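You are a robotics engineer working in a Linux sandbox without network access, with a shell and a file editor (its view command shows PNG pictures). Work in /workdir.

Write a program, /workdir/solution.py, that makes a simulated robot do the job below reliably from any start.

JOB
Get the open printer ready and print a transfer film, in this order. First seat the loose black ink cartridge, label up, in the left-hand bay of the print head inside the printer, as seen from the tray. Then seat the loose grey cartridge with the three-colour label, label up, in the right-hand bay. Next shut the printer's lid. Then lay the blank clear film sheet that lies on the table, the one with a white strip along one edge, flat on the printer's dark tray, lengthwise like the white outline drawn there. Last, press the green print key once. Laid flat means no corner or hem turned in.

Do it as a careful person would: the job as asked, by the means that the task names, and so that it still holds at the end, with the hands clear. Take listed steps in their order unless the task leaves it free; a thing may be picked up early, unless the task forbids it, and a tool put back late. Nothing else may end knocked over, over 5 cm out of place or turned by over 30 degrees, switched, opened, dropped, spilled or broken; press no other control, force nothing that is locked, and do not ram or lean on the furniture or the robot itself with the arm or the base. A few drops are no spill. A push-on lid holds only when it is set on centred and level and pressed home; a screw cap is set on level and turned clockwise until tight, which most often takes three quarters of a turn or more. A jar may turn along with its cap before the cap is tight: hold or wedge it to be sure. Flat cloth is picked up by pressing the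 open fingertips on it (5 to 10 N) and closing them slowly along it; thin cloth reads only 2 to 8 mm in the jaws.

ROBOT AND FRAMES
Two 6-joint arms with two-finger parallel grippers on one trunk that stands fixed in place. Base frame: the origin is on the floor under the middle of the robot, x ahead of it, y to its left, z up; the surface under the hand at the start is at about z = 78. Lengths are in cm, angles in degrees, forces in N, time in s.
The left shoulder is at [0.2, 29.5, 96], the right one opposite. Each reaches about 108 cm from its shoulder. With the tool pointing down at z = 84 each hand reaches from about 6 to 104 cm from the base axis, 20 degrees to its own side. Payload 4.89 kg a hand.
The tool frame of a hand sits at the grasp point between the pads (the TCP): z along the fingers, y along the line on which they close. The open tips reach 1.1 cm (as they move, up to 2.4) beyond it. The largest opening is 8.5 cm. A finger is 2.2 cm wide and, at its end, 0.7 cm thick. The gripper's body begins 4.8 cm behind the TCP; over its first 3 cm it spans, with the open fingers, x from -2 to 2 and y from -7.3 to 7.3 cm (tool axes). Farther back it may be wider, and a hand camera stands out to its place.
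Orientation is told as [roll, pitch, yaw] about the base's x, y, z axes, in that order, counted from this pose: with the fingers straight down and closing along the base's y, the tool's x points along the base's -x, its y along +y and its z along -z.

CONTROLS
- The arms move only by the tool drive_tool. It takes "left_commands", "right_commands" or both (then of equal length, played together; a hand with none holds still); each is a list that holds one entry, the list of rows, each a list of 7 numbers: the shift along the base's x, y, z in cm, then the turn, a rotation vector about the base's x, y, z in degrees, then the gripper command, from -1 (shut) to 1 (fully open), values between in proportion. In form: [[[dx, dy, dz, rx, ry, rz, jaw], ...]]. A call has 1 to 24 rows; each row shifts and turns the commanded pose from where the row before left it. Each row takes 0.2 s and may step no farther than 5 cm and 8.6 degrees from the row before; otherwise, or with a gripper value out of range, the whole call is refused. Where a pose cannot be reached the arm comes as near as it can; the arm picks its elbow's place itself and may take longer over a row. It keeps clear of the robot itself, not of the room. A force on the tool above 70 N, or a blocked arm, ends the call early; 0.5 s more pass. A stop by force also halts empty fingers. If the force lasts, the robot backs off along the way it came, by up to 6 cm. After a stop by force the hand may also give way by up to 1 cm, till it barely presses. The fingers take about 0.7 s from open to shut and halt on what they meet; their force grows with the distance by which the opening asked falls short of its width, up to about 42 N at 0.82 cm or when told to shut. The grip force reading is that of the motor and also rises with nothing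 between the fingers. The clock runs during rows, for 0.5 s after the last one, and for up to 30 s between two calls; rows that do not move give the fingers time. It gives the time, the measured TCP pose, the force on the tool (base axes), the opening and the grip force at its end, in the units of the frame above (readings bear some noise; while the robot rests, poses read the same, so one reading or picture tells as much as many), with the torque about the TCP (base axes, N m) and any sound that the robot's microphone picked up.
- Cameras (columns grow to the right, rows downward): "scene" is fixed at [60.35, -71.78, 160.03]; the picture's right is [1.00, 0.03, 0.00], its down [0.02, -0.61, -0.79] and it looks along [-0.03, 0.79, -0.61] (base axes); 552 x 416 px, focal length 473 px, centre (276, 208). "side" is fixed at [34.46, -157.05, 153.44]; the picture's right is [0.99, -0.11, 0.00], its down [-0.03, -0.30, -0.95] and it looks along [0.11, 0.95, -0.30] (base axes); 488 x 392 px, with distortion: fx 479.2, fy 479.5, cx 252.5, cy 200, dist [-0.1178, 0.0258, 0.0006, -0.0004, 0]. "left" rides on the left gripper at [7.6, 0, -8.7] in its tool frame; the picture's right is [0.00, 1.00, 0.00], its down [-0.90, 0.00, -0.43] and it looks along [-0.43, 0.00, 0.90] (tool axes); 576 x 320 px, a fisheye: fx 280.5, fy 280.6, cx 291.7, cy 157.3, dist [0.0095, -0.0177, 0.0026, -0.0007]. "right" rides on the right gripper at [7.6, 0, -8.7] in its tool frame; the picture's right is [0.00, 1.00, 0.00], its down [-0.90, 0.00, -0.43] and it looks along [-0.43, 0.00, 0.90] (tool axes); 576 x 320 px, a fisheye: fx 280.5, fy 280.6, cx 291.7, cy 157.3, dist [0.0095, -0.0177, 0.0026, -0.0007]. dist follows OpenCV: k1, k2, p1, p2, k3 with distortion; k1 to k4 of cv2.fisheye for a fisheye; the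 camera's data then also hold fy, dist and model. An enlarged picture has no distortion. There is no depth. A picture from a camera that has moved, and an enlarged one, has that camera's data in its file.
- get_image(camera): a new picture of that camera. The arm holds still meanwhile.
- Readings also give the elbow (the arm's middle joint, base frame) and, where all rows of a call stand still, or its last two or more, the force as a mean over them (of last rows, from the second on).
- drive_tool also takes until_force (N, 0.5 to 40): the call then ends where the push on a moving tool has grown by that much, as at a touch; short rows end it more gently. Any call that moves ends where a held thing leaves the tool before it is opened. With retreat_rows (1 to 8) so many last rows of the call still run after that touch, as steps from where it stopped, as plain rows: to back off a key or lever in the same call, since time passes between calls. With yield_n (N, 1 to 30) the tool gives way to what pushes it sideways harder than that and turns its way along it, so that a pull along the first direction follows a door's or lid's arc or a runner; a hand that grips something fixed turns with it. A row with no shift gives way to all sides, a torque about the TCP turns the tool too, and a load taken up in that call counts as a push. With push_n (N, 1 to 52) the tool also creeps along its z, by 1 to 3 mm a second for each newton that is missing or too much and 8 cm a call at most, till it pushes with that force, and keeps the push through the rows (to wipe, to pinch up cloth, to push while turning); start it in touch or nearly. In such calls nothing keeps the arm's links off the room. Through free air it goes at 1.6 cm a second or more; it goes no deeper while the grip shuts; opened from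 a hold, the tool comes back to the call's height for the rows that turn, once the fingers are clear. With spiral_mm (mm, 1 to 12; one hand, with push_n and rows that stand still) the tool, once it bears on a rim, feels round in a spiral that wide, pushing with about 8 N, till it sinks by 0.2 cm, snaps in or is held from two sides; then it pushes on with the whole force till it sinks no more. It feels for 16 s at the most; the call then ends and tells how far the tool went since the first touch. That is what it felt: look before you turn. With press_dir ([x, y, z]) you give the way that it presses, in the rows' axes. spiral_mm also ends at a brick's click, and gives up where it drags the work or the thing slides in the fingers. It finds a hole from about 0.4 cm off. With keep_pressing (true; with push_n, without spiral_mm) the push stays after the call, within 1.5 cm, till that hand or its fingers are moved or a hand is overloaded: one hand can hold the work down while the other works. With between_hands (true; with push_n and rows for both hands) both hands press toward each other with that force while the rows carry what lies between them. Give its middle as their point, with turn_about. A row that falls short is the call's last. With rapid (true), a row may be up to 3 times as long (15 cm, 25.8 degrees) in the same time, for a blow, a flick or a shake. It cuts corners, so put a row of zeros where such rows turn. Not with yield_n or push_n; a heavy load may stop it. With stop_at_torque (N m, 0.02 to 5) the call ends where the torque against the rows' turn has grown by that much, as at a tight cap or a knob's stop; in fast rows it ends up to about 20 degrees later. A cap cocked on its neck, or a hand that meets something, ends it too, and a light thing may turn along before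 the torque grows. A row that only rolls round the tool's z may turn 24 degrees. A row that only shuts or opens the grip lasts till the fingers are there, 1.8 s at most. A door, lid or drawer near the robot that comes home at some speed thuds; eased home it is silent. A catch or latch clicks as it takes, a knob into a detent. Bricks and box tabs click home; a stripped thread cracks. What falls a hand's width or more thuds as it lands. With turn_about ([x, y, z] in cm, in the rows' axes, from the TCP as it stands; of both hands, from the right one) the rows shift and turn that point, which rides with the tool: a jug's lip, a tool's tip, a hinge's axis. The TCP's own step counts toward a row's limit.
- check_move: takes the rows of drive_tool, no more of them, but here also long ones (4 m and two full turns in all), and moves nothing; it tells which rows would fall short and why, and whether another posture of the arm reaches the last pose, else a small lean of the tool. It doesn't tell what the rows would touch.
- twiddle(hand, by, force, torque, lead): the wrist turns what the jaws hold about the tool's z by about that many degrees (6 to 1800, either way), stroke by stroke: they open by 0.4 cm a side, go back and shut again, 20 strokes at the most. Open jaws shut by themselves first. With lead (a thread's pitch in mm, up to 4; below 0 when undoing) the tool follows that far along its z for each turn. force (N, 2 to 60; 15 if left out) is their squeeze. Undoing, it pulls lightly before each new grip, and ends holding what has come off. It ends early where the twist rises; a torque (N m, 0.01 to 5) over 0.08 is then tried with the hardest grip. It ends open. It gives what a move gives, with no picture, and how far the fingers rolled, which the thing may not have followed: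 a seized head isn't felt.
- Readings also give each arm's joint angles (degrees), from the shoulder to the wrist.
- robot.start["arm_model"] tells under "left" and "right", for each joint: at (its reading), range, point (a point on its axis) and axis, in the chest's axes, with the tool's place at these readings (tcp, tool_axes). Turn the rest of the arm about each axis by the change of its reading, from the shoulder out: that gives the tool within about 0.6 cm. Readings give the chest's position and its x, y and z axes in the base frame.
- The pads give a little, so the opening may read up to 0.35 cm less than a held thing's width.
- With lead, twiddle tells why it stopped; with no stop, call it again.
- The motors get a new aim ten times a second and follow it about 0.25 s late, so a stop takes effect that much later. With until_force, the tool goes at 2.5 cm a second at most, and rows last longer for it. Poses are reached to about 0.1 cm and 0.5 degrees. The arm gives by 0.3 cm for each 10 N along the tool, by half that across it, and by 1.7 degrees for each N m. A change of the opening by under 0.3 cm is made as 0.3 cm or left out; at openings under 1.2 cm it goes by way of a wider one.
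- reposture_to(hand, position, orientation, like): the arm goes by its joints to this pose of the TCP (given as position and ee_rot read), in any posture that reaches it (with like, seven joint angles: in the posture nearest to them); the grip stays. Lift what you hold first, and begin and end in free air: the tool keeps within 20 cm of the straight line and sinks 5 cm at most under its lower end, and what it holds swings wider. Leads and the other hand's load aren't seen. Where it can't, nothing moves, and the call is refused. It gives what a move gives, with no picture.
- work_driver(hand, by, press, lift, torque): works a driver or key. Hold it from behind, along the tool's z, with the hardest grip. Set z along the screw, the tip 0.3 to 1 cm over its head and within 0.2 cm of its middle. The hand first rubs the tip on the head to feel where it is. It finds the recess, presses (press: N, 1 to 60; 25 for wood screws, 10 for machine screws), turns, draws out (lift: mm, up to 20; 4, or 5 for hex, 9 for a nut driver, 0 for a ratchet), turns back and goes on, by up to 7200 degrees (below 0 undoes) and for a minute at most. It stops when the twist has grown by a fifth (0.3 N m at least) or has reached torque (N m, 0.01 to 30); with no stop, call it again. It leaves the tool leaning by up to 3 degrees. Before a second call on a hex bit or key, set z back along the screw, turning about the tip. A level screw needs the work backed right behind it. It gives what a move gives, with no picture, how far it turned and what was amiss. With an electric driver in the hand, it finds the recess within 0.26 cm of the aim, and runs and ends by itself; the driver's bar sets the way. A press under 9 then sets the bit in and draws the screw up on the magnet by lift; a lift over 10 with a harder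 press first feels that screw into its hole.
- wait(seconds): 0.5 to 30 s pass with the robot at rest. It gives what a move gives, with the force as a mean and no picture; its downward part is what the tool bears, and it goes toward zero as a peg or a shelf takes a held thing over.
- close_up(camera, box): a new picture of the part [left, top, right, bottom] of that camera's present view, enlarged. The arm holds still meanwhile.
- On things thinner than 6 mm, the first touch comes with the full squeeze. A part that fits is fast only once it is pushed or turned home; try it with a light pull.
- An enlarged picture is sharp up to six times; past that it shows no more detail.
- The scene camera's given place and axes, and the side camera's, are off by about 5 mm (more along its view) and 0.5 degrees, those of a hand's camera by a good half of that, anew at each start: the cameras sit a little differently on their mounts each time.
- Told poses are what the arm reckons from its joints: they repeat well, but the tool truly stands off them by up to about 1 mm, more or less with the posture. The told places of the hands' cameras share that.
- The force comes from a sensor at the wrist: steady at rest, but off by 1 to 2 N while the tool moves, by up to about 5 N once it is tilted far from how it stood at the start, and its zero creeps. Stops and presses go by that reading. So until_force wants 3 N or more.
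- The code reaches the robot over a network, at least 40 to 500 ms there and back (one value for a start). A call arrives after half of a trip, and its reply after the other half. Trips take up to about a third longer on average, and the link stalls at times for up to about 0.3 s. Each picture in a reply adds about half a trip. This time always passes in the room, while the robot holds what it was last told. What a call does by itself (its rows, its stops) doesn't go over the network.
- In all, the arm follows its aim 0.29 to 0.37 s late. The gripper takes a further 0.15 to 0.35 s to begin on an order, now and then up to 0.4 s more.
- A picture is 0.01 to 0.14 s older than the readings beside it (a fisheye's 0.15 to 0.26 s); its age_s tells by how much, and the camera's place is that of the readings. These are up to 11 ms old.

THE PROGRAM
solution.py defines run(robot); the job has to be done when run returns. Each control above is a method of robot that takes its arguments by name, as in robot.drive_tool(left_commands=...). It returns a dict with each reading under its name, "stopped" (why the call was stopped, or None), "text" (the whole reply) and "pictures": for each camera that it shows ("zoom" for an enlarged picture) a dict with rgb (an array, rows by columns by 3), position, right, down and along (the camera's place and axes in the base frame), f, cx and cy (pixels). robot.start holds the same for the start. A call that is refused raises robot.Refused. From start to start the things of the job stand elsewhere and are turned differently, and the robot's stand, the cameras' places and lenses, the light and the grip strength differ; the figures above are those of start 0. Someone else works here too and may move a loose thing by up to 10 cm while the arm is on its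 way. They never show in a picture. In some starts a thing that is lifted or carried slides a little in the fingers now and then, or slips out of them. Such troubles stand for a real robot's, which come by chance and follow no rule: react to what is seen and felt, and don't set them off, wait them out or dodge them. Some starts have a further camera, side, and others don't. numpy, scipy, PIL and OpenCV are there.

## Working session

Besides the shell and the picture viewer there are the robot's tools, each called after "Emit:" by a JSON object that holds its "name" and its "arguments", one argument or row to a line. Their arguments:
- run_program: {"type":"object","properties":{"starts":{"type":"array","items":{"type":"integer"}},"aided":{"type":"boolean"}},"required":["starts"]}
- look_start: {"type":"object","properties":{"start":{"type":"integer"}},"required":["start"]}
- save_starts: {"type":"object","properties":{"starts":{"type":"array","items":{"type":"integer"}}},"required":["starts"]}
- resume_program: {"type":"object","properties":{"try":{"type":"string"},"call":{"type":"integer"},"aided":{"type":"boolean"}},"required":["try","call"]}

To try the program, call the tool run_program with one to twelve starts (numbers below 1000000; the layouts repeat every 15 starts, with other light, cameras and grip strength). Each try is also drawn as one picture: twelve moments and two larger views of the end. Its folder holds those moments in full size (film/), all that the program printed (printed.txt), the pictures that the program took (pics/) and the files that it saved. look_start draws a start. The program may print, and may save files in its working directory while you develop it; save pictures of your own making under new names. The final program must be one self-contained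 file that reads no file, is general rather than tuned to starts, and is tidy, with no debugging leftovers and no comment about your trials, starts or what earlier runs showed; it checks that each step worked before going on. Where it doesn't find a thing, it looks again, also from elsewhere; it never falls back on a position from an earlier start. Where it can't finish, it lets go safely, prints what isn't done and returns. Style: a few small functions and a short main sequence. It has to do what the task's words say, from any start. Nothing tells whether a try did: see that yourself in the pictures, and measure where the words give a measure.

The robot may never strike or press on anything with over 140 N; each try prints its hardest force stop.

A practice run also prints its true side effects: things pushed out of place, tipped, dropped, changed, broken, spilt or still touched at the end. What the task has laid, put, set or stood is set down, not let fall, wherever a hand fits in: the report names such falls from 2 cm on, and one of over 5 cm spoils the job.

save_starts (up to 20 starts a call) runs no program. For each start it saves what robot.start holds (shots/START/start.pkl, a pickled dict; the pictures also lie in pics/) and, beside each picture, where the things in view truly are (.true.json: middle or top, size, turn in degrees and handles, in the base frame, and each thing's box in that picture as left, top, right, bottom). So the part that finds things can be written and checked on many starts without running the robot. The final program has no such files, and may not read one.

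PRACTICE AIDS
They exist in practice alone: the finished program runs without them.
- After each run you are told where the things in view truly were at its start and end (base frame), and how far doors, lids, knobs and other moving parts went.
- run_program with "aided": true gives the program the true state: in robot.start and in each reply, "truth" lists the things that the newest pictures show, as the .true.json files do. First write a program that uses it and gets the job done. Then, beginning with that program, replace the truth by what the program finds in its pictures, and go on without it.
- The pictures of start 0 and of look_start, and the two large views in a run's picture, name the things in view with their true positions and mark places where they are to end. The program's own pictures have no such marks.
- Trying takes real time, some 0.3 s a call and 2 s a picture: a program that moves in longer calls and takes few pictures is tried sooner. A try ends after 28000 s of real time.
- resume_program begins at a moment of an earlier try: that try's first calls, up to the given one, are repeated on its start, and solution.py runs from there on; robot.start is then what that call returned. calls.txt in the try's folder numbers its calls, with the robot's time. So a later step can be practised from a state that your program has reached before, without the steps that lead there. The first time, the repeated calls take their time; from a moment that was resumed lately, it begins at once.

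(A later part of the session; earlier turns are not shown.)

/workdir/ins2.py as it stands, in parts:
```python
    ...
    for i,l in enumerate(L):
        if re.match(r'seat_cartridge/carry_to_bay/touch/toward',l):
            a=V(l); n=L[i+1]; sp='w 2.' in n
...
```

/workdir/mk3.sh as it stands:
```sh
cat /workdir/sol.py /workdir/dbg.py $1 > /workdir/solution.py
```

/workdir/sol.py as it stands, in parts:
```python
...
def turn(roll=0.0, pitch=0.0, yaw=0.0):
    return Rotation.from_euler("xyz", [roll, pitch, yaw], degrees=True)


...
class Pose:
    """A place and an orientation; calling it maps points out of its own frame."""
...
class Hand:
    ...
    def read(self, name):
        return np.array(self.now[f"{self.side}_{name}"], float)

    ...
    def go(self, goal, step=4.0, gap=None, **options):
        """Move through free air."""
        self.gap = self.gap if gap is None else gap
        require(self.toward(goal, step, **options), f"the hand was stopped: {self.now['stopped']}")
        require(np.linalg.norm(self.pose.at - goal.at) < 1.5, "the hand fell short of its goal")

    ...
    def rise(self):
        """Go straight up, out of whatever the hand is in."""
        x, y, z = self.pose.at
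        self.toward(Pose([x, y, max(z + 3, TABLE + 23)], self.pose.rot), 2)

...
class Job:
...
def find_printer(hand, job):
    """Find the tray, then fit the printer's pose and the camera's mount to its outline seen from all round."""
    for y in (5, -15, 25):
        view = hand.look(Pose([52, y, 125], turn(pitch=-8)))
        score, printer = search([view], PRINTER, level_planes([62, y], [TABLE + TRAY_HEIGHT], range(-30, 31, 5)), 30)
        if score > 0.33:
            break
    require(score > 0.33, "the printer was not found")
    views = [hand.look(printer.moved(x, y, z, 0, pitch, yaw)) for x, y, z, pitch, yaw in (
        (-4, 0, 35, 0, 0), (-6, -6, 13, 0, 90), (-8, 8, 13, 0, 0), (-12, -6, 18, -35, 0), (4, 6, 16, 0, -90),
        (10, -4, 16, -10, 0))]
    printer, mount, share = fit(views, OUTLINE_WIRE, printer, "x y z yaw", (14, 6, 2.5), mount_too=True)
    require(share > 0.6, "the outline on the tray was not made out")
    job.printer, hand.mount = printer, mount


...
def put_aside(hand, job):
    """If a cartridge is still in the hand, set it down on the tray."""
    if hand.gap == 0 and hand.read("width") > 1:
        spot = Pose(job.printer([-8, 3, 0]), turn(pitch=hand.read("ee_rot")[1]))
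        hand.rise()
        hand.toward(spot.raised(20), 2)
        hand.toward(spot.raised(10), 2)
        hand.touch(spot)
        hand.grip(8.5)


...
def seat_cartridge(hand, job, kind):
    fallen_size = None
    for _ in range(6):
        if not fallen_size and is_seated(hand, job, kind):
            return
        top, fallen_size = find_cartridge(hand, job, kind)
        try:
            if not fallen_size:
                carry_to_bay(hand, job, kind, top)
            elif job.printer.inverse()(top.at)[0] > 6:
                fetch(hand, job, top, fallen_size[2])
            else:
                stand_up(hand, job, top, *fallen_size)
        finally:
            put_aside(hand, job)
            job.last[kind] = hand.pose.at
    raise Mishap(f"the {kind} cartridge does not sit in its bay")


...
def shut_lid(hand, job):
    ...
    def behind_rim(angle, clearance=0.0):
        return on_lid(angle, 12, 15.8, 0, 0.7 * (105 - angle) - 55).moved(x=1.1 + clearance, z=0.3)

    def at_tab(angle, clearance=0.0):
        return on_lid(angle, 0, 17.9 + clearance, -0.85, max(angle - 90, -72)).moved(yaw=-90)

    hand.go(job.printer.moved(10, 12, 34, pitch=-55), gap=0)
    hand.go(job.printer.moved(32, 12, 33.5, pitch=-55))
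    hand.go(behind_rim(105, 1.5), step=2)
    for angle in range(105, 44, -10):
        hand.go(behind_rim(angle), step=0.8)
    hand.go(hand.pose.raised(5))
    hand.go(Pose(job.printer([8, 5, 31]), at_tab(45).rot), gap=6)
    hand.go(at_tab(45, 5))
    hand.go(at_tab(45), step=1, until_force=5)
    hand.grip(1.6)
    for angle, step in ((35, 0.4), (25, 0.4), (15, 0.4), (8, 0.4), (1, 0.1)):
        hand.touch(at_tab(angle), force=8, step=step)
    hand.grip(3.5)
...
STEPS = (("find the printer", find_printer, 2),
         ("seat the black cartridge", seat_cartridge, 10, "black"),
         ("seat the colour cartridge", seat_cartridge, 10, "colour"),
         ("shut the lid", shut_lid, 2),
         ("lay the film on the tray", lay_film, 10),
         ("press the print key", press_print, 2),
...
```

```bash
cd /workdir && grep -v "^  \(search\|fit\)" runs/031_start51/log.txt | sed -E 's/seat_cartridge\///; s/stopped in row ([0-9]+) \(left hand\):/r\1/; s/; the commanded pose.*//; s/ \(.colour.*//' | awk '/stand_up|put_aside|^!!/' | sed -n '3,48p' | cut -c1-190
```

```text
stand_up/take/go/toward t 277.8 [59.28, 9.1, 100.71] [0.0, 0.0, 60.0] F [0.8, -0.2, 0.3] w 6.4 j7 79.4 
stand_up/take/touch/toward t 287.9 [59.23, 9.08, 83.9] [0.1, 0.0, 59.9] F [0.2, 0.0, 0.2] w 6.4 j7 79.3 
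stand_up/take/grip t 290.2 [59.25, 9.08, 83.95] [0.1, 0.0, 59.9] F [0.8, 0.3, -0.1] w 4.67 j7 79.3 
  PIC 37 stand_up ('black ', [59.2, 9.0, 82.8], -88.0, 90)
stand_up/transfer/go/toward t 294.3 [59.25, 9.07, 88.83] [0.1, 0.0, 59.9] F [0.3, -0.1, -0.7] w 4.67 j7 79.3 
stand_up/transfer/go/toward t 302.6 [55.55, 7.1, 88.81] [-0.1, -0.2, -90.0] F [0.5, -0.3, -0.3] w 4.67 j7 -67.7 
stand_up/transfer/set_down/go/toward t 303.6 [55.42, 7.22, 87.58] [0.3, 0.3, -90.5] F [0.5, -0.3, -0.2] w 4.67 j7 -68.0 
stand_up/transfer/set_down/touch/toward t 306.6 [55.43, 7.15, 83.94] [-0.2, -0.1, -90.5] F [0.2, 0.3, 1.4] w 4.67 j7 -68.2 r12 the force on the tool changed by as much as was asked
stand_up/transfer/set_down/grip t 307.9 [55.43, 7.15, 83.94] [-0.2, -0.1, -90.5] F [0.4, 0.0, 0.5] w 6.73 j7 -68.2 
stand_up/transfer/set_down/go/toward t 310.1 [55.4, 7.16, 93.98] [-0.2, -0.1, -90.5] F [0.8, -0.3, 0.2] w 6.73 j7 -68.2 
stand_up/take/go/toward t 318.3 [55.47, 8.78, 93.98] [0.6, 55.0, 90.3] F [-2.0, -1.9, -0.6] w 6.4 j7 89.7 
stand_up/take/touch/toward t 323.9 [55.42, 8.81, 84.59] [0.6, 55.0, 90.3] F [-1.6, -1.8, -0.4] w 6.4 j7 89.6 
stand_up/take/grip t 326.1 [55.41, 8.82, 84.61] [0.4, 55.0, 90.1] F [-1.7, -1.8, 0.3] w 4.64 j7 89.6 
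stand_up/go/toward t 327.6 [55.48, 8.88, 90.29] [-0.5, 54.9, 89.5] F [-2.0, -2.0, -0.8] w 4.64 j7 89.6 
stand_up/go/toward t 329.4 [55.45, 8.94, 90.36] [-0.2, 30.4, 89.5] F [-0.8, -1.1, -0.6] w 2.89 j7 99.2 r6 the held thing left the tool
put_aside/rise/toward t 331.4 [55.46, 8.97, 100.94] [-0.2, 30.4, 89.5] F [-0.8, -0.8, -0.4] w 0.0 j7 99.2 
put_aside/toward t 335.1 [55.47, 7.09, 102.04] [-0.2, 30.6, 0.1] F [0.1, -0.2, -1.0] w 0.0 j7 16.1 
put_aside/toward t 337.1 [55.46, 7.15, 91.98] [0.0, 30.2, 0.2] F [0.6, -0.9, -0.7] w 0.0 j7 16.3 
put_aside/touch/toward t 340.9 [55.45, 7.21, 86.65] [0.0, 30.2, -0.3] F [-0.4, -0.7, 0.8] w 0.0 j7 16.0 r16 the force on the tool changed by as much as was asked
put_aside/grip t 342.7 [55.45, 7.2, 86.67] [0.0, 30.2, -0.3] F [0.2, -0.4, -0.5] w 8.51 j7 16.0 
!! seat_cartridge: the hand was stopped: r6 the held thing left the tool
stand_up/take/go/toward t 410.1 [53.8, 8.41, 100.69] [-0.1, 0.1, -40.0] F [0.4, 0.4, 0.4] w 6.44 j7 -18.2 
stand_up/take/touch/toward t 420.0 [53.84, 8.4, 83.87] [-0.1, 0.1, -39.9] F [0.5, 0.0, -0.4] w 6.44 j7 -18.1 
stand_up/take/grip t 421.9 [53.83, 8.41, 83.92] [-0.1, 0.1, -39.9] F [0.1, -0.4, 0.0] w 4.6 j7 -18.1 
  PIC 45 stand_up ('black ', [53.9, 8.4, 82.8], -129.0, 90)
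stand_up/transfer/go/toward t 426.0 [53.81, 8.41, 88.83] [-0.1, 0.1, -39.9] F [0.2, -0.2, -0.5] w 4.6 j7 -18.1 
stand_up/transfer/go/toward t 429.1 [55.54, 7.19, 88.83] [0.0, 0.1, -90.2] F [0.1, -0.1, 0.3] w 3.44 j7 -67.8 r12 the held thing left the tool
put_aside/rise/toward t 431.3 [55.52, 7.23, 101.01] [0.0, 0.1, -90.1] F [0.3, -0.2, 0.0] w 0.0 j7 -67.8 
put_aside/toward t 435.2 [55.52, 7.18, 101.94] [0.2, 0.1, 0.1] F [0.8, -0.1, -0.1] w 0.0 j7 22.4 
put_aside/toward t 436.9 [55.38, 7.18, 92.02] [-0.2, 0.1, -0.1] F [0.6, 0.0, 0.4] w 0.0 j7 22.2 
put_aside/touch/toward t 440.9 [55.42, 7.17, 86.41] [-0.2, 0.1, -0.1] F [0.1, 0.0, 0.7] w 0.0 j7 22.2 r17 the force on the tool changed by as much as was asked
put_aside/grip t 442.8 [55.42, 7.17, 86.42] [-0.2, 0.1, -0.1] F [0.3, -0.2, 0.2] w 8.47 j7 22.2 
!! seat_cartridge: the hand was stopped: r12 the held thing left the tool
stand_up/take/go/toward t 510.7 [55.67, 6.86, 100.78] [-0.3, -0.1, -79.9] F [0.5, 0.3, 0.4] w 6.4 j7 -57.4 
stand_up/take/touch/toward t 520.8 [55.78, 6.86, 84.0] [0.1, 0.0, -79.8] F [0.5, 0.0, 0.3] w 6.4 j7 -57.2 
stand_up/take/grip t 523.1 [55.78, 6.86, 84.01] [0.2, 0.0, -79.8] F [0.6, -0.1, 0.1] w 4.6 j7 -57.2 
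  PIC 53 stand_up ('black ', [55.8, 6.7, 82.8], -164.0, 90)
stand_up/transfer/go/toward t 527.1 [55.71, 6.86, 88.88] [0.1, 0.0, -79.8] F [0.8, -0.5, -0.6] w 4.6 j7 -57.2 
stand_up/transfer/go/toward t 528.5 [55.49, 7.26, 88.89] [0.1, -0.1, -90.2] F [0.7, -0.2, -0.2] w 4.6 j7 -68.0 
stand_up/transfer/set_down/go/toward t 529.5 [55.35, 7.1, 87.61] [0.1, -0.1, -90.2] F [0.9, -0.2, -0.2] w 4.6 j7 -67.7 
stand_up/transfer/set_down/touch/toward t 532.4 [55.55, 7.26, 84.01] [0.1, -0.1, -90.2] F [0.9, -0.4, 1.6] w 4.6 j7 -68.0 r12 the force on the tool changed by as much as was asked
stand_up/transfer/set_down/grip t 534.0 [55.44, 7.26, 84.01] [0.1, -0.1, -90.2] F [0.3, -0.3, 0.4] w 6.69 j7 -67.9 
stand_up/transfer/set_down/go/toward t 536.1 [55.42, 7.26, 94.05] [0.2, -0.1, -90.2] F [0.1, -0.7, 0.3] w 6.69 j7 -67.9 
stand_up/take/go/toward t 544.4 [55.5, 8.99, 94.01] [-0.4, 55.1, 89.4] F [-1.6, -2.1, -0.5] w 6.37 j7 89.1 
stand_up/take/touch/toward t 550.0 [55.51, 8.96, 84.69] [-0.4, 55.2, 89.3] F [-1.7, -1.7, -0.4] w 6.37 j7 89.0 
stand_up/take/grip t 552.2 [55.51, 8.97, 84.71] [-0.4, 55.2, 89.4] F [-1.7, -1.8, -0.2] w 4.6 j7 89.0 
```

```bash
cd /workdir && python - <<'E'
s=open('sol.py').read()
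def rep(a,b):
    global s
    assert s.count(a)==1,a
    s=s.replace(a,b)
rep('OUTLINE_WIRE, printer, "x y z yaw", (14','OUTLINE_WIRE, printer, "x y yaw", (14')
rep('hand.go(behind_rim(angle), step=0.8)','hand.go(behind_rim(angle), step=0.5, until_force=12)')
rep('''    """If a cartridge is still in the hand, set it down on the tray."""
    if hand.gap == 0 and hand.read("width") > 1:
        spot = Pose(job.printer([-8, 3, 0]), turn(pitch=hand.read("ee_rot")[1]))
        hand.rise()
''','''    """Lift the hand and, if a cartridge is still in it, set that down on the tray."""
    hand.rise()
    if hand.gap == 0 and hand.read("width") > 1:
        spot = Pose(job.printer([-8, 3, 0]), turn(pitch=hand.read("ee_rot")[1]))
''')
rep('''        finally:
            put_aside(hand, job)
''','''        except (Mishap, hand.robot.Refused):
            put_aside(hand, job)
            raise
        finally:
''')
rep('seat_cartridge, 10, "black"','seat_cartridge, 20, "black"')
rep('seat_cartridge, 10, "colour"','seat_cartridge, 20, "colour"')
rep('shut_lid, 2)','shut_lid, 4)')
rep('lay_film, 10)','lay_film, 20)')
open('sol.py','w').write(s)
E
./mk3.sh
```

```text
(no output)
```

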